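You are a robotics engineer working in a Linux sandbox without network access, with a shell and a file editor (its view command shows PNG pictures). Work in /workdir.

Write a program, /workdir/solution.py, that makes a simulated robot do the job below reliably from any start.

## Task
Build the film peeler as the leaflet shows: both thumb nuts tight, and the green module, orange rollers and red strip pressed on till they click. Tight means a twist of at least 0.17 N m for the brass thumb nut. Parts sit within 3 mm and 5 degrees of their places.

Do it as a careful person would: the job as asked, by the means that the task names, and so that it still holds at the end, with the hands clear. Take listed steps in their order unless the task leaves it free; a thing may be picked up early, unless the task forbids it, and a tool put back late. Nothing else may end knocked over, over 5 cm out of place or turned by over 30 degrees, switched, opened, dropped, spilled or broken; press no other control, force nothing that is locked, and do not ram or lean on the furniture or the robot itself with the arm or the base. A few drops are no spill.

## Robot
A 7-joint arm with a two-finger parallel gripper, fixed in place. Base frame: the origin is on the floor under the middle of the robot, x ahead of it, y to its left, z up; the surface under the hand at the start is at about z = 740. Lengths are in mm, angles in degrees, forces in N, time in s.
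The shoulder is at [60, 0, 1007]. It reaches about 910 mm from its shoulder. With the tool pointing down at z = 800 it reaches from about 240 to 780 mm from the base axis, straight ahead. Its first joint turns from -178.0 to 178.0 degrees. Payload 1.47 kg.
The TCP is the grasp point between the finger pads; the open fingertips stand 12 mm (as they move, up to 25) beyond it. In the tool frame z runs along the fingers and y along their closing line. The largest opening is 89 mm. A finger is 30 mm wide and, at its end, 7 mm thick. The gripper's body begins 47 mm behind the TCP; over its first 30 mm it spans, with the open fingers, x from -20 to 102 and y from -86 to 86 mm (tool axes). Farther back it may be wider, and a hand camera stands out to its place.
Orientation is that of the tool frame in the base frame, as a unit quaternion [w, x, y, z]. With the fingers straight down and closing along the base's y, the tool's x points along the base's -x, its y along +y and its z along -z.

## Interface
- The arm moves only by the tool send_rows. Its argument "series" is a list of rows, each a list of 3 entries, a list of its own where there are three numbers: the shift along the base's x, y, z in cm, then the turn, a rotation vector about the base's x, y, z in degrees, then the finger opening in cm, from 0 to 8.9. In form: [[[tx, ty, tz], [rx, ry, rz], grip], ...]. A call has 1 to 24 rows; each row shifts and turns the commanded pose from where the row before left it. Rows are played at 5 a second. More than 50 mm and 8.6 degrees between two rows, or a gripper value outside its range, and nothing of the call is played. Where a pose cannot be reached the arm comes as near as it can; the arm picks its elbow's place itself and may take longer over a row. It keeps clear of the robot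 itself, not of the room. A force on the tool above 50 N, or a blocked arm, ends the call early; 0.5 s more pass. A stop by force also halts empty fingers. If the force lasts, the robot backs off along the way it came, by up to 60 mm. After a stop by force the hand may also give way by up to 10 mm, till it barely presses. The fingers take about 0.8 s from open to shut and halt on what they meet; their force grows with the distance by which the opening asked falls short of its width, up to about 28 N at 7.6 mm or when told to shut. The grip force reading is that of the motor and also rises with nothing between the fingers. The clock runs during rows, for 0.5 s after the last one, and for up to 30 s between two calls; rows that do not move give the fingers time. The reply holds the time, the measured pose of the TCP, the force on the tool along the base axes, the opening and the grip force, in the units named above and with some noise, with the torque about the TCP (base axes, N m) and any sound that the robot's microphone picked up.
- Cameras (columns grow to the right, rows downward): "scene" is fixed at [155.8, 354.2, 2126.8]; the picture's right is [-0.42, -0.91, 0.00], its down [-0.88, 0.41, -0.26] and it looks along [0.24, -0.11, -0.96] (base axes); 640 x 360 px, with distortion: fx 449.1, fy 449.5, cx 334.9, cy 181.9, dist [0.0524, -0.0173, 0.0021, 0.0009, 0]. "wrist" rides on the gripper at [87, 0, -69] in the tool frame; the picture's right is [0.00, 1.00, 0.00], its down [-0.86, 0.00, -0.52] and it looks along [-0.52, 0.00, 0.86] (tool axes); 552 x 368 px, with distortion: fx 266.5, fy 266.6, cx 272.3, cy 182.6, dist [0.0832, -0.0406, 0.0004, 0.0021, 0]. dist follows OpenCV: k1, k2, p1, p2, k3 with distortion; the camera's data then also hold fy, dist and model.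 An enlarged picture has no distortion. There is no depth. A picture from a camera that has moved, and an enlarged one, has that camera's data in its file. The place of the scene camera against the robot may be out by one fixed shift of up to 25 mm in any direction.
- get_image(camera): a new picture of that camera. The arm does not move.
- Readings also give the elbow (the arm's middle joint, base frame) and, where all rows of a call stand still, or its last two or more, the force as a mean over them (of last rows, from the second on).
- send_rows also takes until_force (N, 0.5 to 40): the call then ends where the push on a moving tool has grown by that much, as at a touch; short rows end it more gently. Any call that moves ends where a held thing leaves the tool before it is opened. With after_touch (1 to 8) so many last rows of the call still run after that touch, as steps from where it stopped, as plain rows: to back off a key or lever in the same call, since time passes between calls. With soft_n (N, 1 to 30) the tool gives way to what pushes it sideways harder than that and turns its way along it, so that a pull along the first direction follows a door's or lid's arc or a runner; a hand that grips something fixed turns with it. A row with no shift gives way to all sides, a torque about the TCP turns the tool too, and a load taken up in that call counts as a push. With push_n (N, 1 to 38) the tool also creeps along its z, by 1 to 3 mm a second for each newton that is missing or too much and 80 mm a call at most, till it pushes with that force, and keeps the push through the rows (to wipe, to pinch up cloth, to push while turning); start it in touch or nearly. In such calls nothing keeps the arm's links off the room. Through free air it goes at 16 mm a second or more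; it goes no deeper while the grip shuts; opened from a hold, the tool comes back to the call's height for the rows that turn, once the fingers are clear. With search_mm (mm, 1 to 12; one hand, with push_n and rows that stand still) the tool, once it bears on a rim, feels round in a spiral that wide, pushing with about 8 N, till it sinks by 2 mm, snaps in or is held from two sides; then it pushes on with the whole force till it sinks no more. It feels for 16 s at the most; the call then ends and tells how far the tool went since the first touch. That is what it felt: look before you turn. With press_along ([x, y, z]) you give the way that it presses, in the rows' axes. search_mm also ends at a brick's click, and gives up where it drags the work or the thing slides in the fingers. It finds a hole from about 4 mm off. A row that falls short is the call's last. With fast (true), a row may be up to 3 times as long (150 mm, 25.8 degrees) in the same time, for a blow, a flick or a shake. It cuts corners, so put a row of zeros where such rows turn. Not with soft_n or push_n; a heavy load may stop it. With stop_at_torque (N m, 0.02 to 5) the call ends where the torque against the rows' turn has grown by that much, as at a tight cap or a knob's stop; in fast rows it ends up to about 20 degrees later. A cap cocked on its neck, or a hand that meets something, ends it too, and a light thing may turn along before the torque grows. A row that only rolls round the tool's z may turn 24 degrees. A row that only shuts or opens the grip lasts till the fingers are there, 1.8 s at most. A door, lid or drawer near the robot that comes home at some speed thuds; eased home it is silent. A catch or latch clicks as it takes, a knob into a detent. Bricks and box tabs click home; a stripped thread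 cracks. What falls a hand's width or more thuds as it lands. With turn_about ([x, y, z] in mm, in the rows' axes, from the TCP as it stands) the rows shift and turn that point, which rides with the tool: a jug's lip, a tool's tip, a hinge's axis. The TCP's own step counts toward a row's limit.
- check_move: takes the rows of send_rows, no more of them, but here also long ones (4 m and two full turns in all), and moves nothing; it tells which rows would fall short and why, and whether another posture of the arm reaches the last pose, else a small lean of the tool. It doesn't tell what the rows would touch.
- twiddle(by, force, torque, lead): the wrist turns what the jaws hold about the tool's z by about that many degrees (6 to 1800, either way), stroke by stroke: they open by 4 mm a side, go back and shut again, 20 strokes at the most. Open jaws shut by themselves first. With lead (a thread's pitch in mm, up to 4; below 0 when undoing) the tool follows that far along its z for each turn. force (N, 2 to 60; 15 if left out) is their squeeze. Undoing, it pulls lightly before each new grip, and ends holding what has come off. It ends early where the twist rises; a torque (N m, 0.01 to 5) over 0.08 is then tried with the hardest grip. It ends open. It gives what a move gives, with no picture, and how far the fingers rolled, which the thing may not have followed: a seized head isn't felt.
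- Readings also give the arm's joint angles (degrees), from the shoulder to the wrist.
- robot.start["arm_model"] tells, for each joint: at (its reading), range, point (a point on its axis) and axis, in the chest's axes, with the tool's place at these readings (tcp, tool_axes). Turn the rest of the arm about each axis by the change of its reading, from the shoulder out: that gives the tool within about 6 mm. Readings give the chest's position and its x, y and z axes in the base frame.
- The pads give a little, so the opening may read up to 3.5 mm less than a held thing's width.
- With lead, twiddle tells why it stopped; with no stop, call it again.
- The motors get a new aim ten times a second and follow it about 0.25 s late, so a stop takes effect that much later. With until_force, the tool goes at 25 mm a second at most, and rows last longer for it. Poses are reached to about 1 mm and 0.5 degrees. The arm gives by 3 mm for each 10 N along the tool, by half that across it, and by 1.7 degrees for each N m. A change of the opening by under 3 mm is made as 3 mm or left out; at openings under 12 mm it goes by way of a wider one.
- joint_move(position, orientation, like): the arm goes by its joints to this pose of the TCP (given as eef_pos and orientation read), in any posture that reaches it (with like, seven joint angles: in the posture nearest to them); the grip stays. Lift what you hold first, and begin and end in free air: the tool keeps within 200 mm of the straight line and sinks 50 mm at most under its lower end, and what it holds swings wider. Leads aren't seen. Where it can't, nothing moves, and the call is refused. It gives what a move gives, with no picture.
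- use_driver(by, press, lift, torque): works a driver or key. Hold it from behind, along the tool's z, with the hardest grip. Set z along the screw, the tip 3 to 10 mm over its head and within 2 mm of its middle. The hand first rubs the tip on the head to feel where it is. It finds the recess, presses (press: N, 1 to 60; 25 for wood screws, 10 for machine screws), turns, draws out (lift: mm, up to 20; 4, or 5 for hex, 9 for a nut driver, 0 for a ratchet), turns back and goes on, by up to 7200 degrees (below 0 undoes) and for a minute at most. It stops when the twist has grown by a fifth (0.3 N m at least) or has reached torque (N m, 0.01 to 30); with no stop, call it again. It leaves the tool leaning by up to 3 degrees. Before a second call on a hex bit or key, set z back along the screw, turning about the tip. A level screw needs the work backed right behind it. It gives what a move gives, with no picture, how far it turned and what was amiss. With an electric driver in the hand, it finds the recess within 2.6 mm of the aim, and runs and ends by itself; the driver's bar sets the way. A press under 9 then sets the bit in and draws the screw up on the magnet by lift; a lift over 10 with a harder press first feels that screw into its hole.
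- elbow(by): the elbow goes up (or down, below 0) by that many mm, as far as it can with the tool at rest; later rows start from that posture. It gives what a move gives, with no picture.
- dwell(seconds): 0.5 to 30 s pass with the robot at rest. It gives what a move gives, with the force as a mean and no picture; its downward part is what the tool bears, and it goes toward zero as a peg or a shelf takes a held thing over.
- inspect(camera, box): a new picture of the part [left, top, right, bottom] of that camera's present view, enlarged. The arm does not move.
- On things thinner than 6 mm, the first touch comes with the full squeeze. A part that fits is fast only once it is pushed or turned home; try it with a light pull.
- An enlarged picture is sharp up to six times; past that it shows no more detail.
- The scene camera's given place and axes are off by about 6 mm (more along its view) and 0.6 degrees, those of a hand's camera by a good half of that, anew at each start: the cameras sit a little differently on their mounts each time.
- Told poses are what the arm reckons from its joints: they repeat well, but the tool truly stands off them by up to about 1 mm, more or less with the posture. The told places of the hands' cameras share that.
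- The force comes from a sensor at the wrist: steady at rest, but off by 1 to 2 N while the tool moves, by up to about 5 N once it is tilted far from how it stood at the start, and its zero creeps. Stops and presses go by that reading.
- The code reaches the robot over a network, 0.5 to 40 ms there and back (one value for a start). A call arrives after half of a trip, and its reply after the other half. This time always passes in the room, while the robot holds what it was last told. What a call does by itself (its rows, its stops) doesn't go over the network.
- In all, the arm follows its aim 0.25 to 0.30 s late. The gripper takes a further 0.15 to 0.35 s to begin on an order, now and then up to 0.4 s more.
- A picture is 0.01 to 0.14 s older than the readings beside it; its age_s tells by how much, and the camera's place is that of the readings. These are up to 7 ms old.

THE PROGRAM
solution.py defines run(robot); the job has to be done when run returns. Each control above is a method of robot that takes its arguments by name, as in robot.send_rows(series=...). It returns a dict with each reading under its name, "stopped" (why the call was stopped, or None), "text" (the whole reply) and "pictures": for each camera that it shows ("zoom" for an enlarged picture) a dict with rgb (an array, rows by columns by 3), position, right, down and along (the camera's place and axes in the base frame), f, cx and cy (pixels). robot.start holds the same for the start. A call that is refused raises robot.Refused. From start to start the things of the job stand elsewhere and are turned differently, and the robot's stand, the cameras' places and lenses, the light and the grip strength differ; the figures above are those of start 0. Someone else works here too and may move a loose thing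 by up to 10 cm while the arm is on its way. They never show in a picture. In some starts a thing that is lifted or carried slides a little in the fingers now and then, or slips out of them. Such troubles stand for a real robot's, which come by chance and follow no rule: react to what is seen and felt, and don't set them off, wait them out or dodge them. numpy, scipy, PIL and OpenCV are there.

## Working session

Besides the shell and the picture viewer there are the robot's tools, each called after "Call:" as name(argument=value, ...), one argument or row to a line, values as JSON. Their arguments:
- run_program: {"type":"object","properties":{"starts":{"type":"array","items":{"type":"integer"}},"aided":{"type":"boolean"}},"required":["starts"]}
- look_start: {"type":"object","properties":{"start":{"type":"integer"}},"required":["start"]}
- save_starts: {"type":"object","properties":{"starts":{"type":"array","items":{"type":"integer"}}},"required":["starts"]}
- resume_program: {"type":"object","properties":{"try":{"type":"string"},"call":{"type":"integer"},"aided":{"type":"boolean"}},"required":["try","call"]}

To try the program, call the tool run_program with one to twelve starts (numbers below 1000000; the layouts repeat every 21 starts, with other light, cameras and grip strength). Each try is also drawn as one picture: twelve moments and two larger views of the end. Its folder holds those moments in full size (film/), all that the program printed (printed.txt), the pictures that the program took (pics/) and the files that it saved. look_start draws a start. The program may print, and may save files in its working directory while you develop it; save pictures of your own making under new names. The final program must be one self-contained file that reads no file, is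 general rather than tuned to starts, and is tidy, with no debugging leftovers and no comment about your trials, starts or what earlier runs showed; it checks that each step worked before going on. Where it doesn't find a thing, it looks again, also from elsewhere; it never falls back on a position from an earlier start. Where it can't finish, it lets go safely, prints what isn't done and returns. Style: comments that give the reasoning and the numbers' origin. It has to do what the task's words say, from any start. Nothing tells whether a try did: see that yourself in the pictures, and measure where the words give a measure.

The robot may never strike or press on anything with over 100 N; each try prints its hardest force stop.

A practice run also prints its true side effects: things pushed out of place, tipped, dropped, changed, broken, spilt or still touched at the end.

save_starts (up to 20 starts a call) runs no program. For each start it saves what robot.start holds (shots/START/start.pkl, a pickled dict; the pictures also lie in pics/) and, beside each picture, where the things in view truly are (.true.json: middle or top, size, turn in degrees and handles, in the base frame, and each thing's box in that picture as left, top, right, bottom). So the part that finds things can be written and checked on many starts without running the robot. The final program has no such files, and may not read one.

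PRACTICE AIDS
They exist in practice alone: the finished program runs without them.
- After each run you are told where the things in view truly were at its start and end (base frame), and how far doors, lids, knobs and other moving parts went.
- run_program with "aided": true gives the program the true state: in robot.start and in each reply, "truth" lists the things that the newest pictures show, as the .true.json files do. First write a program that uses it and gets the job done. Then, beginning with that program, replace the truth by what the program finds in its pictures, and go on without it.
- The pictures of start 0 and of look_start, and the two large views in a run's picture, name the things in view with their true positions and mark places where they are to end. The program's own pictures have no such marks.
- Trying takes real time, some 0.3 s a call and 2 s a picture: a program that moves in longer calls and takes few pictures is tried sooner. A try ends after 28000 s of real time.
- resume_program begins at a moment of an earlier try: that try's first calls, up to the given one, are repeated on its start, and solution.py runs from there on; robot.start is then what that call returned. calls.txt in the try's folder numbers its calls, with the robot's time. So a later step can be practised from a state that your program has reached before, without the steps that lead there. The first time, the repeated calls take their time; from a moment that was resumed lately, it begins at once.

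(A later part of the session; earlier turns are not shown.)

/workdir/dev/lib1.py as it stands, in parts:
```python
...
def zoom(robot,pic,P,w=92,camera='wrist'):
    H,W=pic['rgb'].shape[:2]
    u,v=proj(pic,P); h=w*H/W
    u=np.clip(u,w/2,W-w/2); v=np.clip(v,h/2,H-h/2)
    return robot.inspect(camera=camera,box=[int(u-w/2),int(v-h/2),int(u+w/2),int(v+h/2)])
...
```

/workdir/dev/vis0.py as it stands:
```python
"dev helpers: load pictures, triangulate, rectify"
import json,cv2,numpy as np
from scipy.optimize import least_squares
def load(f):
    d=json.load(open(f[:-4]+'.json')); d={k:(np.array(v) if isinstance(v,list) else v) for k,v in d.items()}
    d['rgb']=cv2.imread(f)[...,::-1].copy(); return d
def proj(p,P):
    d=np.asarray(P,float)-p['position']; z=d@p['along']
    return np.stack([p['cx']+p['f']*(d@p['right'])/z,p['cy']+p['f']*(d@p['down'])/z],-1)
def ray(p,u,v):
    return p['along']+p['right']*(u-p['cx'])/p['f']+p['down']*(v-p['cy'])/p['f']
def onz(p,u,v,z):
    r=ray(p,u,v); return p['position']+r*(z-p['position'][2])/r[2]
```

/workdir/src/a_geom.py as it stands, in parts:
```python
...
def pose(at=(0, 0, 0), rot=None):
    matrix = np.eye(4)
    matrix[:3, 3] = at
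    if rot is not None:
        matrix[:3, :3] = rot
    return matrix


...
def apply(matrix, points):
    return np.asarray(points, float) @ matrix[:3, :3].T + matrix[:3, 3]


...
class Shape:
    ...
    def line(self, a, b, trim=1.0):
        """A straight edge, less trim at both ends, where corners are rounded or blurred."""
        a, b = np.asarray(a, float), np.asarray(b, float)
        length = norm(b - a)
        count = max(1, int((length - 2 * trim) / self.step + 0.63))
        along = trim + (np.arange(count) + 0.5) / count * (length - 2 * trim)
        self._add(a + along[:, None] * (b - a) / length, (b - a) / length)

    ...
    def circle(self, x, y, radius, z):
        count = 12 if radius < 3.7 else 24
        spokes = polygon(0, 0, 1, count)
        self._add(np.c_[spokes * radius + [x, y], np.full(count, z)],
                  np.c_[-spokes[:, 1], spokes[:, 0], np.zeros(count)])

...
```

Call:
run_program(
  starts=[1],
)

```text
start 1: the program ran to its end; ended at 48 s after 58 calls; force stops 0; side effects: none; picture: runs/009_start1/film.png
truly, at the start (base frame, mm): servo frame middle [686.0, 520.0, 752.0], turned -177.0 degrees; clamp bar middle [368.0, 546.0, 744.0], turned -100.0 degrees; blue servo middle [787.0, -66.0, 757.0], turned -128.0 degrees; black pinch roller middle [653.0, 271.0, 750.0], turned 74.0 degrees; blue servo middle [525.0, -27.0, 757.0], turned -178.0 degrees; black pinch roller middle [585.0, 15.0, 750.0], turned -32.0 degrees; blue servo middle [511.0, -171.0, 757.0], turned 168.0 degrees; black pinch roller middle [633.0, -41.0, 750.0], turned 58.0 degrees; blue servo middle [522.0, -79.0, 757.0], turned -69.0 degrees; black pinch roller middle [299.0, -31.0, 750.0], turned 60.0 degrees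; brass thumb nut middle [617.0, 385.0, 747.0], turned 27.0 degrees; brass thumb nut middle [596.0, 616.0, 747.0], turned 59.0 degrees; orange drive roller middle [583.0, -114.0, 750.0], turned -94.0 degrees; orange drive roller middle [398.0, 87.0, 750.0], turned -70.0 degrees; orange drive roller middle [469.0, -145.0, 750.0], turned 73.0 degrees; orange drive roller middle [660.0, 53.0, 750.0], turned 31.0 degrees
truly, at the end (base frame, mm): servo frame middle [686.0, 520.0, 752.0], turned -177.0 degrees; clamp bar middle [368.0, 546.0, 744.0], turned -100.0 degrees; blue servo middle [787.0, -66.0, 757.0], turned -128.0 degrees; black pinch roller middle [653.0, 271.0, 750.0], turned 74.0 degrees; blue servo middle [525.0, -27.0, 757.0], turned -178.0 degrees; black pinch roller middle [585.0, 15.0, 750.0], turned -32.0 degrees; blue servo middle [511.0, -171.0, 757.0], turned 168.0 degrees; black pinch roller middle [633.0, -41.0, 750.0], turned 58.0 degrees; blue servo middle [522.0, -79.0, 757.0], turned -69.0 degrees; black pinch roller middle [299.0, -31.0, 750.0], turned 60.0 degrees; brass thumb nut middle [617.0, 385.0, 747.0], turned 27.0 degrees; brass thumb nut middle [596.0, 616.0, 747.0], turned 59.0 degrees; orange drive roller middle [583.0, -114.0, 750.0], turned -94.0 degrees; orange drive roller middle [398.0, 87.0, 750.0], turned -70.0 degrees; orange drive roller middle [469.0, -145.0, 750.0], turned 73.0 degrees; orange drive roller middle [660.0, 53.0, 750.0], turned 31.0 degrees
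jm [ 450.    0. 1050.] [ 17.1  -6.4   0.  112.9 -27.5  91.9  35.1] 0.0 -> [449.6, -0.5, 1050.5] [19.2, -6.3, -2.0, 112.7, -27.6, 92.1, 35.0] None 4.1
jm [ 450.    0. 1050.] [ 17.1  -6.4   0.  112.9 -27.5  91.9 125.1] 0.0 -> [450.0, 0.4, 1050.2] [14.8, -6.4, 2.2, 112.8, -27.1, 91.7, 124.9] None 2.6
jm [450. 200. 900.] [ 27.1  -1.2   0.  130.   -0.   51.2  27.1] 0.01 -> [450.4, 200.3, 900.3] [22.9, -0.9, 4.3, 129.6, -0.1, 51.6, 27.5] None 2.7
[450.5, 200.0, 900.5] 31.3 [ 0.   0.1 -0.1] [450.5, 200.0, 900.5] [-0.1, 0.0, 0.3]
[450.5, 200.0, 900.5] 33.1 [ 0.   0.1 -0.1] [450.5, 200.0, 900.5] [0.0, 0.0, 0.2]
[450.5, 200.0, 900.5] 35.0 [ 0.   0.  -0.1] [450.5, 200.0, 900.5] [0.0, 0.1, 0.1]
[450.5, 200.0, 900.5] 36.8 [ 0.   0.1 -0.1] [450.5, 200.0, 900.5] [0.0, 0.0, 0.1]
[450.5, 200.0, 900.5] 38.6 [ 0.   0.  -0.1] [450.5, 200.0, 900.5] [-0.1, 0.0, 0.1]
jm [505.9 401.5 900. ] [42.  28.3  0.  89.9 -0.  61.8  0. ] 0.04 -> [505.6, 402.0, 899.9] [41.0, 28.4, 1.2, 89.6, -0.5, 62.0, 0.6] None 2.8
720 0 [-0.6 -0.3 -0.8] [41.6, 70.3, 1.3, 29.1, -1.1, 80.7, 0.0] None 43.0 [42.  69.5  0.  30.6 -0.  79.9  0. ]
    every row is in reach
780 22 [-0.3  0.4  0. ] [41.3, 58.3, 1.3, 58.6, -1.5, 41.2, 0.7] None 44.3 [42.  58.1  0.  59.  -0.  40.9  0. ]
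    every row is in reach
820 35 [0.2 0.  0.4] [41.2, 61.9, 1.3, 58.8, -1.7, 24.6, 0.8] None 45.3 [42.  61.7  0.  59.6 -0.  23.8  0. ]
    every row is in reach
850 47 [-0.2  0.7  0.4] [41.5, 67.5, 0.8, 56.4, -2.0, 9.2, 1.2] None 46.5 [42.  67.4  0.  56.9 -0.   8.8  0. ]
    every row is in reach
862 53 [ 0.5 -0.1  0. ] [41.6, 71.4, 0.5, 53.7, -2.0, 1.7, 1.5] None 47.4 [42.  71.2  0.  54.  -0.   1.8  0. ]
    every row is in reach
870 56 [-0.1  0.1 -0.1] [41.6, 74.6, 0.4, 49.9, -2.0, -0.7, 1.6] None 48.2 [42.  74.5  0.  50.  -0.  -0.5  0. ]
    every row is in reach
```

```bash
cd /workdir; ls; ls dev src runs; cat src/a_geom.py; cat dev/lib1.py
```

```text
dev
pics
runs
shots
solution.py
src
start0
dev:
E0.npy
col.py
dims.py
fit_base.py
fit_base2.py
fit_base3.py
fit_parts.py
fit_parts2.py
lib0.py
lib1.py
sheet.py
stats.py
stats2.py
vis0.py

runs:
002_start1
003_start0
004_start0
005_start0
006_start0
007_start0
008_start0
008_start10
008_start11
008_start12
008_start16
008_start17
008_start3
008_start4
009_start1

src:
a_geom.py
import itertools

import cv2
import numpy as np
from scipy.spatial.transform import Rotation


# ---------------------------------------------------------------------------
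# Poses are 4 x 4 matrices; lengths are in mm, angles in degrees.
# ---------------------------------------------------------------------------

def pose(at=(0, 0, 0), rot=None):
    matrix = np.eye(4)
    matrix[:3, 3] = at
    if rot is not None:
        matrix[:3, :3] = rot
    return matrix


def spin(vector):
    """Rotation matrix of a rotation vector in degrees."""
    return cv2.Rodrigues(np.radians(np.asarray(vector, float)))[0]


def turn_of(rot):
    """Rotation vector, in degrees, of a rotation matrix."""
    return Rotation.from_matrix(rot).as_rotvec(degrees=True)


def flat(x, y, z, yaw=0.0):
    return pose((x, y, z), spin((0, 0, yaw)))


def nudge(six):
    """Pose of a shift and a rotation vector."""
    return pose(six[:3], spin(six[3:]))


def inv(matrix):
    rot = matrix[:3, :3].T
    return pose(-rot @ matrix[:3, 3], rot)


def apply(matrix, points):
    return np.asarray(points, float) @ matrix[:3, :3].T + matrix[:3, 3]


def yaw_of(matrix):
    return np.degrees(np.arctan2(matrix[1, 0], matrix[0, 0]))


def lean_of(matrix):
    """Angle between a pose's z and the z of the frame that it is given in."""
    return np.degrees(np.arccos(np.clip(matrix[2, 2], -1, 1)))


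def wrap(angle, period=360.0):
    return (angle + period / 2) % period - period / 2


def norm(vector):
    return float(np.linalg.norm(vector))


# ---------------------------------------------------------------------------
# Shapes: convex solids (what hides and what collides) and edges (what is seen).
# ---------------------------------------------------------------------------

def rectangle(x, y, width, depth):
    return np.array([[-1, -1], [1, -1], [1, 1], [-1, 1]]) * [width / 2, depth / 2] + [x, y]


def polygon(x, y, radius, sides):
    angles = (np.arange(sides) + 0.5) * 2 * np.pi / sides
    return np.c_[np.cos(angles), np.sin(angles)] * radius + [x, y]


class Solid:
    """A convex outline (counter-clockwise) drawn up from z0 to z1."""

    def __init__(self, outline, z0, z1, colour):
        outline = np.asarray(outline, float)
        self.colour = colour
        self.corners = np.vstack([np.c_[outline, np.full(len(outline), z)] for z in (z0, z1)])
        sides = np.roll(outline, -1, 0) - outline
        outward = np.c_[sides[:, 1], -sides[:, 0]] / np.linalg.norm(sides, axis=1)[:, None]
        self.normals = np.vstack([np.c_[outward, np.zeros(len(outline))], [0, 0, -1], [0, 0, 1]])
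        self.offsets = np.r_[(outward * outline).sum(1), -z0, z1]

    def gap(self, points):
        """Roughly the points' distances from the solid; below 0 inside."""
        return (points @ self.normals.T - self.offsets).max(1)

    def hides(self, points, eye, margin):
        """Which sight lines from the points to the eye cross the solid, grown by margin."""
        start = points @ self.normals.T - (self.offsets + margin)
        rate = (eye - points) @ self.normals.T
        cut = -start / np.where(np.abs(rate) < 1e-9, 1e-9, rate)
        enter = np.where(rate <= -1e-9, cut, 0).max(1)
        leave = np.where(rate > -1e-9, cut, 1).min(1)
        return enter < leave


class Shape:
    """Solids and edges of one thing; z = 0 is the face that it stands on."""

    def __init__(self, step=2.0):
        self.step = step
        self.solids, self.shafts = [], []
        self.points, self.tangents = np.zeros((0, 3)), np.zeros((0, 3))

    def _add(self, points, tangents):
        self.points = np.vstack([self.points, points])
        self.tangents = np.vstack([self.tangents, np.broadcast_to(tangents, points.shape)])

    def line(self, a, b, trim=1.0):
        """A straight edge, less trim at both ends, where corners are rounded or blurred."""
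        a, b = np.asarray(a, float), np.asarray(b, float)
        length = norm(b - a)
        count = max(1, int((length - 2 * trim) / self.step + 0.63))
        along = trim + (np.arange(count) + 0.5) / count * (length - 2 * trim)
        self._add(a + along[:, None] * (b - a) / length, (b - a) / length)

    def rim(self, outline, z, trim=1.0):
        for a, b in zip(outline, np.roll(outline, -1, 0)):
            self.line([*a, z], [*b, z], trim)

    def circle(self, x, y, radius, z):
        count = 12 if radius < 3.7 else 24
        spokes = polygon(0, 0, 1, count)
        self._add(np.c_[spokes * radius + [x, y], np.full(count, z)],
                  np.c_[-spokes[:, 1], spokes[:, 0], np.zeros(count)])

    def block(self, outline, z0, z1, colour, rims=(), uprights=False, trim=1.0):
        self.solids.append(Solid(outline, z0, z1, colour))
        for z in rims:
            self.rim(outline, z, trim)
        if uprights:
            for corner in outline:
                self.line([*corner, z0], [*corner, z1])

    def drum(self, x, y, radius, z0, z1, colour, rims=(), flanks=True):
        self.solids.append(Solid(polygon(x, y, radius, 12), z0, z1, colour))
        for z in rims:
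            self.circle(x, y, radius, z)
        if flanks:
            self.shafts.append((x, y, radius, z0, z1))

    def edges(self, eye):
        """Points and tangents of all edges, with the drums' flanks as seen from eye."""
        points, tangents = [self.points], [self.tangents]
        for x, y, radius, z0, z1 in self.shafts:
            distance = norm(eye[:2] - [x, y])
            if distance < 3 * radius:
                continue
            count = max(1, int((z1 - z0) / self.step - 0.37))
            heights = z0 + 1 + (np.arange(count) + 0.5) / count * (z1 - z0 - 2)
            for side in (-1, 1):
                angle = np.arctan2(eye[1] - y, eye[0] - x) + side * np.arccos(radius / distance)
                foot = [x + radius * np.cos(angle), y + radius * np.sin(angle)]
                points.append(np.c_[np.tile(foot, (count, 1)), heights])
                tangents.append(np.tile([0.0, 0.0, 1.0], (count, 1)))
        return np.vstack(points), np.vstack(tangents)

    def hides(self, points, eye, margin):
        hidden = np.zeros(len(points), bool)
        for solid in self.solids:
            hidden |= solid.hides(points, eye, margin)
        return hidden

    @property
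    def corners(self):
        return np.vstack([solid.corners for solid in self.solids])
import numpy as np, cv2, json
from scipy.spatial.transform import Rotation as Rot
def Rz(a): return Rot.from_euler('z',a,degrees=True).as_matrix()
def Ry(a): return Rot.from_euler('y',a,degrees=True).as_matrix()
def Rx(a): return Rot.from_euler('x',a,degrees=True).as_matrix()
DOWN = np.diag([1.,-1.,-1.])   # camera on +x side
def rod(w):
    return cv2.Rodrigues(np.asarray(w,float))[0]
class Kin:
    def __init__(s,start):
        m=start['arm_model']; s.q0=np.array(m['at']); c=np.array(start['chest position'])
        s.pt=np.array(m['point'])+c; s.ax=np.array(m['axis']); s.ax/=np.linalg.norm(s.ax,axis=1)[:,None]
        s.tcp=np.array(m['tcp'])+c; s.R=np.array(m['tool_axes']).T
    def fk(s,q):
        R=np.eye(3); t=np.zeros(3); P=[];A=[]
        for i in range(7):
            P.append(R@s.pt[i]+t); A.append(R@s.ax[i])
            Q=rod(s.ax[i]*np.radians(q[i]-s.q0[i])); t=t+R@(s.pt[i]-Q@s.pt[i]); R=R@Q
        return R@s.tcp+t,R@s.R,np.array(P),np.array(A)
    def ik(s,p,R):
        az=np.degrees(np.arctan2(p[1],p[0]-60)); yaw=np.degrees(np.arctan2(R[0,1],-R[1,1]))
        q=np.array([az,30,0,80,0,70,(az-yaw+180)%360-180.])
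        for it in range(60):
            pp,RR,P,A=s.fk(q)
            e=np.r_[p-pp,300*Rot.from_matrix(R@RR.T).as_rotvec()]
            if np.linalg.norm(e)<0.05: break
            J=np.c_[np.cross(A,pp-P),300*A].T; J[:,2]=0
            d=np.degrees(J.T@np.linalg.solve(J@J.T+25*np.eye(6),e))
            q+=d*min(1,20/np.abs(d).max())
        q[6]=(q[6]+180)%360-180
        return q,np.linalg.norm(e)
class Arm:
    def __init__(s, robot):
        s.r=robot; s.last=robot.start; s.k=Kin(robot.start)
        s.p=np.array(s.last['eef_pos'],float); s.R=s.ori(); s.g=8.9
    def ori(s):
        w,x,y,z=s.last['orientation']; return Rot.from_quat([x,y,z,w]).as_matrix()
    def go(s,p,R=None,g=None,step=45,**kw):
        p=np.array(p,float); R=s.R if R is None else R
        if g is not None: s.g=g/10
        rv=Rot.from_matrix(R@s.R.T).as_rotvec(degrees=True)
        n=int(max(1,np.ceil(np.linalg.norm(p-s.p)/step),np.ceil(np.linalg.norm(rv)/8)))
        rows=[[list((p-s.p)/n/10),list(rv/n),s.g]]*n
        for i in range(0,n,24):
            s.last=s.r.send_rows(series=rows[i:i+24],**kw)
        s.p=p; s.R=R
        return s.last
    def jm(s,p,R):
        p=np.array(p,float); q,e=s.k.ik(p,R)
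        x,y,z,w=Rot.from_matrix(R).as_quat()
        t0=s.last['time_s']
        s.last=s.r.joint_move(position=list(p),orientation=[w,x,y,z],like=list(q))
        s.p=p; s.R=R
        print('jm',p.round(1),q.round(1),round(e,2),'->',s.last['eef_pos'],s.last['joint angles'],s.last['stopped'],round(s.last['time_s']-t0,1))
        return s.last
def proj(pic,P):
    d=np.array(P,float)-pic['position']
    z=d@pic['along']; x=d@pic['right']/z; y=d@pic['down']/z
    k=pic.get('dist',np.zeros(5)); r2=x*x+y*y; s=1+k[0]*r2+k[1]*r2*r2
    return np.array([pic['cx']+pic['f']*x*s,pic['cy']+pic['f']*y*s])
def zoom(robot,pic,P,w=92,camera='wrist'):
    H,W=pic['rgb'].shape[:2]
    u,v=proj(pic,P); h=w*H/W
    u=np.clip(u,w/2,W-w/2); v=np.clip(v,h/2,H-h/2)
    return robot.inspect(camera=camera,box=[int(u-w/2),int(v-h/2),int(u+w/2),int(v+h/2)])
CAM=np.array([87,0,-69.]); AL=np.array([-0.5168,0,0.8561])
def view(a,P,d,yaw,tilt):
    "camera at distance d from P, looking at it; tilt = the view's angle from vertical"
    R=Rz(yaw)@Ry(tilt-31.1)@DOWN
    return a.jm(np.array(P)-R@(CAM+AL*d),R)
```

```bash
cd /workdir; ls runs/009_start1 runs/009_start1/pics; cat runs/009_start1/poses.json; cat solution.py; cat dev/dims.py; cat dev/sheet.py
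```

```text
runs/009_start1:
calls.txt
film
film.png
pics
poses.json
printed.txt
solution.py

runs/009_start1/pics:
000_scene.json
000_scene.png
000_wrist.json
000_wrist.png
006_zoom.json
006_zoom.png
010_zoom.json
010_zoom.png
016_zoom.json
016_zoom.png
021_zoom.json
021_zoom.png
025_zoom.json
025_zoom.png
030_zoom.json
030_zoom.png
035_wrist.json
035_wrist.png
037_wrist.json
037_wrist.png
040_wrist.json
040_wrist.png
044_wrist.json
044_wrist.png
047_wrist.json
047_wrist.png
050_wrist.json
050_wrist.png
[[[449.7, -0.3, 1050.4], [0.28, 0.952, -0.118, -0.037], 88.8], [[449.7, -0.3, 1050.4], [0.28, 0.952, -0.118, -0.037], 24.4], [[450.0, 0.4, 1050.0], [-0.221, -0.588, 0.759, -0.171], 88.8], [[450.0, 0.4, 1050.0], [-0.221, -0.588, 0.759, -0.171], 44.8], [[450.0, 0.4, 1050.0], [-0.221, -0.588, 0.759, -0.171], 24.8], [[450.0, 0.4, 1050.0], [-0.221, -0.588, 0.759, -0.171], 0.0]]import numpy as np, cv2, json
from scipy.spatial.transform import Rotation as Rot
def Rz(a): return Rot.from_euler('z',a,degrees=True).as_matrix()
def Ry(a): return Rot.from_euler('y',a,degrees=True).as_matrix()
def Rx(a): return Rot.from_euler('x',a,degrees=True).as_matrix()
DOWN = np.diag([1.,-1.,-1.])   # camera on +x side
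def rod(w):
    return cv2.Rodrigues(np.asarray(w,float))[0]
class Kin:
    def __init__(s,start):
        m=start['arm_model']; s.q0=np.array(m['at']); c=np.array(start['chest position'])
        s.pt=np.array(m['point'])+c; s.ax=np.array(m['axis']); s.ax/=np.linalg.norm(s.ax,axis=1)[:,None]
        s.tcp=np.array(m['tcp'])+c; s.R=np.array(m['tool_axes']).T
    def fk(s,q):
        R=np.eye(3); t=np.zeros(3); P=[];A=[]
        for i in range(7):
            P.append(R@s.pt[i]+t); A.append(R@s.ax[i])
            Q=rod(s.ax[i]*np.radians(q[i]-s.q0[i])); t=t+R@(s.pt[i]-Q@s.pt[i]); R=R@Q
        return R@s.tcp+t,R@s.R,np.array(P),np.array(A)
    def ik(s,p,R):
        az=np.degrees(np.arctan2(p[1],p[0]-60)); yaw=np.degrees(np.arctan2(R[0,1],-R[1,1]))
        q=np.array([az,30,0,80,0,70,(az-yaw+180)%360-180.])
        for it in range(60):
            pp,RR,P,A=s.fk(q)
            e=np.r_[p-pp,300*Rot.from_matrix(R@RR.T).as_rotvec()]
            if np.linalg.norm(e)<0.05: break
            J=np.c_[np.cross(A,pp-P),300*A].T; J[:,2]=0
            d=np.degrees(J.T@np.linalg.solve(J@J.T+25*np.eye(6),e))
            q+=d*min(1,20/np.abs(d).max())
        q[6]=(q[6]+180)%360-180
        return q,np.linalg.norm(e)
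class Arm:
    def __init__(s, robot):
        s.r=robot; s.last=robot.start; s.k=Kin(robot.start)
        s.p=np.array(s.last['eef_pos'],float); s.R=s.ori(); s.g=8.9
    def ori(s):
        w,x,y,z=s.last['orientation']; return Rot.from_quat([x,y,z,w]).as_matrix()
    def go(s,p,R=None,g=None,step=45,**kw):
        p=np.array(p,float); R=s.R if R is None else R
        if g is not None: s.g=g/10
        rv=Rot.from_matrix(R@s.R.T).as_rotvec(degrees=True)
        n=int(max(1,np.ceil(np.linalg.norm(p-s.p)/step),np.ceil(np.linalg.norm(rv)/8)))
        rows=[[list((p-s.p)/n/10),list(rv/n),s.g]]*n
        for i in range(0,n,24):
            s.last=s.r.send_rows(series=rows[i:i+24],**kw)
        s.p=p; s.R=R
        return s.last
    def jm(s,p,R):
        p=np.array(p,float); q,e=s.k.ik(p,R)
        x,y,z,w=Rot.from_matrix(R).as_quat()
        t0=s.last['time_s']
        s.last=s.r.joint_move(position=list(p),orientation=[w,x,y,z],like=list(q))
        s.p=p; s.R=R
        print('jm',p.round(1),q.round(1),round(e,2),'->',s.last['eef_pos'],s.last['joint angles'],s.last['stopped'],round(s.last['time_s']-t0,1))
        return s.last
def proj(pic,P):
    d=np.array(P,float)-pic['position']
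    z=d@pic['along']; x=d@pic['right']/z; y=d@pic['down']/z
    k=pic.get('dist',np.zeros(5)); r2=x*x+y*y; s=1+k[0]*r2+k[1]*r2*r2
    return np.array([pic['cx']+pic['f']*x*s,pic['cy']+pic['f']*y*s])
def zoom(robot,pic,P,w=92,camera='wrist'):
    H,W=pic['rgb'].shape[:2]
    u,v=proj(pic,P); h=w*H/W
    u=np.clip(u,w/2,W-w/2); v=np.clip(v,h/2,H-h/2)
    return robot.inspect(camera=camera,box=[int(u-w/2),int(v-h/2),int(u+w/2),int(v+h/2)])
CAM=np.array([87,0,-69.]); AL=np.array([-0.5168,0,0.8561])
def view(a,P,d,yaw,tilt):
    "camera at distance d from P, looking at it; tilt = the view's angle from vertical"
    R=Rz(yaw)@Ry(tilt-31.1)@DOWN
    return a.jm(np.array(P)-R@(CAM+AL*d),R)
def run(robot):
    a=Arm(robot); sc=robot.start['pictures']['scene']; C=sc['position']
    P=np.array([450,0,1050.]); d=P-C; d/=np.linalg.norm(d)
    y=d; z=np.array([0,0,-1.]); z-=y*(z@y); z/=np.linalg.norm(z); x=np.cross(y,z)
    R1=np.c_[-x,-y,z] if x[0]<0 else np.c_[x,y,z]
    out=[]
    for R,gs in((R1,(89,25)),(R1@Rz(90),(89,45,25,0))):
        a.jm(P,R)
        for g in gs:
            a.go(a.p,g=g); a.go(a.p); a.last=robot.dwell(seconds=.5)
            r=zoom(robot,sc,P-R[:,2]*90,330 if g==89 else 200,'scene') if g==89 else zoom(robot,sc,P-R[:,2]*25,200,'scene')
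            out.append((a.last['eef_pos'],a.last['orientation'],a.last['finger_gap']))
    json.dump(out,open('poses.json','w'))
    a.go(a.p,g=30)
    a.jm([450,200,900],DOWN); robot.dwell(seconds=.5)
    def cam():
        p=robot.get_image(camera='wrist')['pictures']['wrist']; return p['position']
    c0=cam()
    for k in range(5):
        r=a.go(a.p+[.2,0,0]); print(r['eef_pos'],r['time_s'],(cam()-c0).round(2),robot.dwell(seconds=.5)['eef_pos'],r['force'])
    az=42; u=np.array([np.cos(np.radians(az)),np.sin(np.radians(az)),0])
    a.jm(np.array([60,0,900])+u*600,Rz(az)@DOWN)
    for rr,t in((720,0),(780,22),(820,35),(850,47),(862,53),(870,56)):
        r=a.go(np.array([60,0,830])+u*rr,Rz(az)@Ry(-t)@DOWN); print(rr,t,(r['eef_pos']-a.p).round(1),r['joint angles'],r['stopped'],r['time_s'],a.k.ik(a.p,a.R)[0].round(1))
        print('   ',robot.check_move(series=[[[0,0,-6.5],[0,0,0],3.0]])['text'][:250].replace('\n',' | '))
import sys; sys.path.insert(0,'/workdir/dev')
exec(open('/workdir/src/a_geom.py').read())
from vis0 import load
from scipy.optimize import least_squares
class Pic:
    def __init__(s,f):
        d=load(f); s.name=f; s.rgb=d['rgb']; s.told=pose(d['position'],np.c_[d['right'],d['down'],d['along']])
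        u,_,vt=np.linalg.svd(s.told[:3,:3]); s.told[:3,:3]=u@vt
        s.f=np.array([d['f'],d.get('fy',d['f'])]); s.c=np.array([d['cx'],d['cy']]); s.dist=d.get('dist',np.zeros(5))
        s.img=cv2.GaussianBlur(np.sqrt(s.rgb.astype(np.float32)+4)*16,(0,0),0.7)
    def pix(s,Pc):
        x=Pc[:,0]/Pc[:,2]; y=Pc[:,1]/Pc[:,2]; k1,k2,p1,p2,_=s.dist; r2=x*x+y*y; g=1+k1*r2+k2*r2*r2
        return np.c_[x*g+2*p1*x*y+p2*(r2+2*x*x),y*g+p1*(r2+2*y*y)+2*p2*x*y]*s.f+s.c
al=np.array([-0.5168,0,0.8561]); MOUNT=pose([86.5,0,-68.1],np.array([[0,1,0],[-0.8561,0,-0.5168],al]).T)
FING=Shape()
for sg in(-1,1): FING.block(rectangle(0,sg*56,36,28),-50,15,'k')
def search(pic,uv,n,rng):
    t=np.arange(-rng-1.5,rng+1.51,0.5); tg=np.c_[-n[:,1],n[:,0]]
    prof=0
    for o in(-1.2,0,1.2):
        q=(uv[:,None]+n[:,None]*t[None,:,None]+o*tg[:,None]).astype(np.float32)
        prof=prof+cv2.remap(pic.img,q[...,0],q[...,1],cv2.INTER_CUBIC,borderMode=cv2.BORDER_REPLICATE)/3
    g=np.linalg.norm(prof[:,2:]-prof[:,:-2],axis=2); t=t[1:-1]
    pk=np.zeros_like(g); pk[:,1:-1]=(g[:,1:-1]>=g[:,2:])&(g[:,1:-1]>g[:,:-2])
    k=np.clip((g*pk*np.exp(-0.5*(t/rng)**2*2)).argmax(1),1,len(t)-2); i=np.arange(len(k))
    a,b,c=g[i,k-1],g[i,k],g[i,k+1]
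    return t[k]+0.25*(a-c)/np.minimum(a-2*b+c,-1e-6).clip(None,-1e-3),b*pk[i,k]
def fit(make,dims,free,pics,P0,E,freeE=False,freeP=(0,1,5),rngs=(4,3,2,1.2,.8,.6,.6),perpic=0,out='/workdir/pics/s.png',sc=1.6,cols=2,fing=True):
    dims=dict(dims); P=P0.copy(); off=[np.eye(4) for p in pics]
    for rng in rngs:
        sh=make(**dims); obs=[]
        for pic,o in zip(pics,off):
            cam=o@pic.told@E; T=inv(cam)@P; eye=inv(T)[:3,3]; pts,tg=sh.edges(eye)
            ok=~sh.hides(pts,eye,-0.3)
            TT=MOUNT@T
            if fing: ok&=~FING.hides(apply(TT,pts),MOUNT[:3,3],0)
            Pc=apply(T,pts); uv=pic.pix(Pc); d=pic.pix(apply(T,pts+tg*.1))-uv; L=np.linalg.norm(d,axis=1); scale=pic.f[0]/Pc[:,2]
            n=np.c_[d[:,1],-d[:,0]]/L[:,None]; H,W=pic.rgb.shape[:2]
            ok&=(uv>4).all(1)&(uv<[W-5,H-5]).all(1)&(L>.02*scale)
            idx=np.where(ok)[0]
            s,g=search(pic,uv[idx],n[idx],max(1.5,rng*np.median(scale)))
            good=(g>4)&(np.abs(s)<max(1.5,rng*np.median(scale))+1); idx=idx[good]
            obs.append((eye,idx,uv[idx]+n[idx]*s[good,None],n[idx],np.minimum(1,g[good]/20)/scale[idx],len(pts)))
        fr=free if rng<3.5 else []
        def unpack(x):
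            x=list(x); six=np.zeros(6); six[list(freeP)]=x[:len(freeP)]; x=x[len(freeP):]
            dd=dict(dims)
            for k in fr: dd[k]+=x.pop(0)
            EE=E
            if freeE: EE=E@nudge(np.array(x[:6])); x=x[6:]
            oo=[pose(x[3*i:3*i+3])@o for i,o in enumerate(off)] if perpic else off
            return P@nudge(six),dd,EE,oo
        def res(x):
            PP,dd,EE,oo=unpack(x); s2=make(**dd); r=[]
            for pic,o,(eye,idx,uv,n,w,N) in zip(pics,oo,obs):
                pts=s2.edges(eye)[0]
                if len(pts)!=N: pts=sh.edges(eye)[0]
                r.append(((pic.pix(apply(inv(o@pic.told@EE)@PP,pts[idx]))-uv)*n).sum(1)*w)
            r.append(0.02*np.array(x))
            if perpic: r.append(np.concatenate([o[:3,3] for o in oo])*perpic)
            return np.concatenate(r)
        x0=np.zeros(len(freeP)+len(fr)+6*freeE+3*len(pics)*bool(perpic)); x=x0
        for it in range(3):
            r=res(x); J=np.array([(res(x+1e-3*e)-r)/1e-3 for e in np.eye(len(x))]).T
            w=1/(1+(r/(rng*.25))**2); w[sum(len(o[1]) for o in obs):]=1
            x=x-np.linalg.solve(J.T@(J*w[:,None]),J.T@(w*r))
        P,dims,E,off=unpack(x)
    print('rms',np.median(np.abs(r)).round(3),'P',P[:3,3].round(2),round(yaw_of(P),2),'lean',round(lean_of(P),2),{k:round(float(dims[k]),2) for k in free})
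    if freeE: print('E',E[:3,3].round(2),turn_of(E[:3,:3]).round(3))
    if perpic: print([o[:3,3].round(2).tolist() for o in off])
    ims=[]; sh=make(**dims)
    for pic,o in zip(pics,off):
        T=inv(o@pic.told@E)@P; eye=inv(T)[:3,3]; pts,_=sh.edges(eye); pts=pts[~sh.hides(pts,eye,-.3)]
        im=cv2.resize((255*(pic.rgb/255.)**.7).astype(np.uint8)[...,::-1],None,fx=sc,fy=sc,interpolation=cv2.INTER_CUBIC)
        for u in (pic.pix(apply(T,pts))+.5)*sc-.5:
            if np.abs(u).max()<5000: cv2.circle(im,tuple((u*16).astype(int)),20,(255,0,255),-1,cv2.LINE_AA,4)
        ims.append(cv2.resize(im,(int(552*sc),int(372*sc))) if im.shape[0]<int(370*sc) else im)
    return P,dims,E,ims
def save(ims,cols=2,out='/workdir/pics/s.png'):
    ims=[cv2.resize(i,ims[0].shape[1::-1]) for i in ims]
    ims=ims+[np.zeros_like(ims[0])]*(-len(ims)%cols)
    cv2.imwrite(out,np.vstack([np.hstack(ims[i:i+cols]) for i in range(0,len(ims),cols)]))
import sys,cv2,numpy as np,os
out=sys.argv[1]; cols=int(sys.argv[2]); sc=float(sys.argv[3]); fs=sys.argv[4:]
ims=[]
for f in fs:
    im=cv2.imread(f); im=cv2.resize(im,None,fx=sc,fy=sc,interpolation=cv2.INTER_CUBIC if sc>1 else cv2.INTER_AREA)
    cv2.putText(im,os.path.basename(f)[:-4],(3,14),0,0.5,(0,0,255),1); ims.append(im)
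H=max(i.shape[0] for i in ims); W=max(i.shape[1] for i in ims)
rows=(len(ims)+cols-1)//cols
S=np.zeros((rows*H,cols*W,3),np.uint8)
for k,im in enumerate(ims): S[k//cols*H:k//cols*H+im.shape[0],k%cols*W:k%cols*W+im.shape[1]]=im
cv2.imwrite(out,S)
```

```bash
cd /workdir; python3 - <<'E'
import sys; sys.path.insert(0,'dev')
exec(open('src/a_geom.py').read())
from vis0 import load
import json,glob
from lib1 import proj
poses=json.load(open('runs/009_start1/poses.json'))
fs=sorted(glob.glob('runs/009_start1/pics/*zoom.png'))
ims=[]
for f,(p,q,g) in zip(fs,poses):
    d=load(f); R=Rotation.from_quat(q[1:]+q[:1]).as_matrix(); T=pose(p,R)
    # rectify onto tool plane
    v=R.T@(np.array(p)-d['position']); ax=0 if abs(v[1])>abs(v[0]) else 1
    s=2.2 if g>80 else 4.4
    W,H=640,700
    a=(np.arange(W)-W/2)/s+(20 if ax==0 and g>80 else 0); z=(np.arange(H)-H)/s+40
    A,Z=np.meshgrid(a,z); P=np.zeros(A.shape+(3,)); P[...,ax]=A; P[...,2]=Z
    Pw=apply(T,P.reshape(-1,3))-d['position']
    u=d['cx']+d['f']*(Pw@d['right'])/(Pw@d['along']); vv=d['cy']+d['f']*(Pw@d['down'])/(Pw@d['along'])
    im=cv2.remap((255*(d['rgb']/255.)**.6).astype(np.uint8)[...,::-1],u.reshape(H,W).astype(np.float32),vv.reshape(H,W).astype(np.float32),cv2.INTER_CUBIC)
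    st=20 if g>80 else 10
    for k in range(-300,300,st):
        x=int((k-a[0])*s); y=int((k-z[0])*s)
        if 0<=x<W:
            cv2.line(im,(x,0),(x,8),(0,0,255)); 
            if k%(2*st)==0: cv2.putText(im,str(k),(x-10,20),0,.35,(0,0,255))
        if 0<=y<H:
            cv2.line(im,(0,y),(8,y),(0,0,255)); cv2.putText(im,str(k),(10,y+4),0,.35,(0,0,255))
        for k2 in range(-300,300,st):
            y2=int((k2-z[0])*s)
            if 0<=x<W and 0<=y2<H: cv2.circle(im,(x,y2),1,(0,255,255) if k and k2 else (0,0,255),-1)
    cv2.putText(im,'xy'[ax]+' gap %g'%g,(500,60),0,.6,(0,0,255))
    ims.append(im)
cv2.imwrite('pics/s.png',np.vstack([np.hstack(ims[:3]),np.hstack(ims[3:])]))
E
```

```text
(no output)
```

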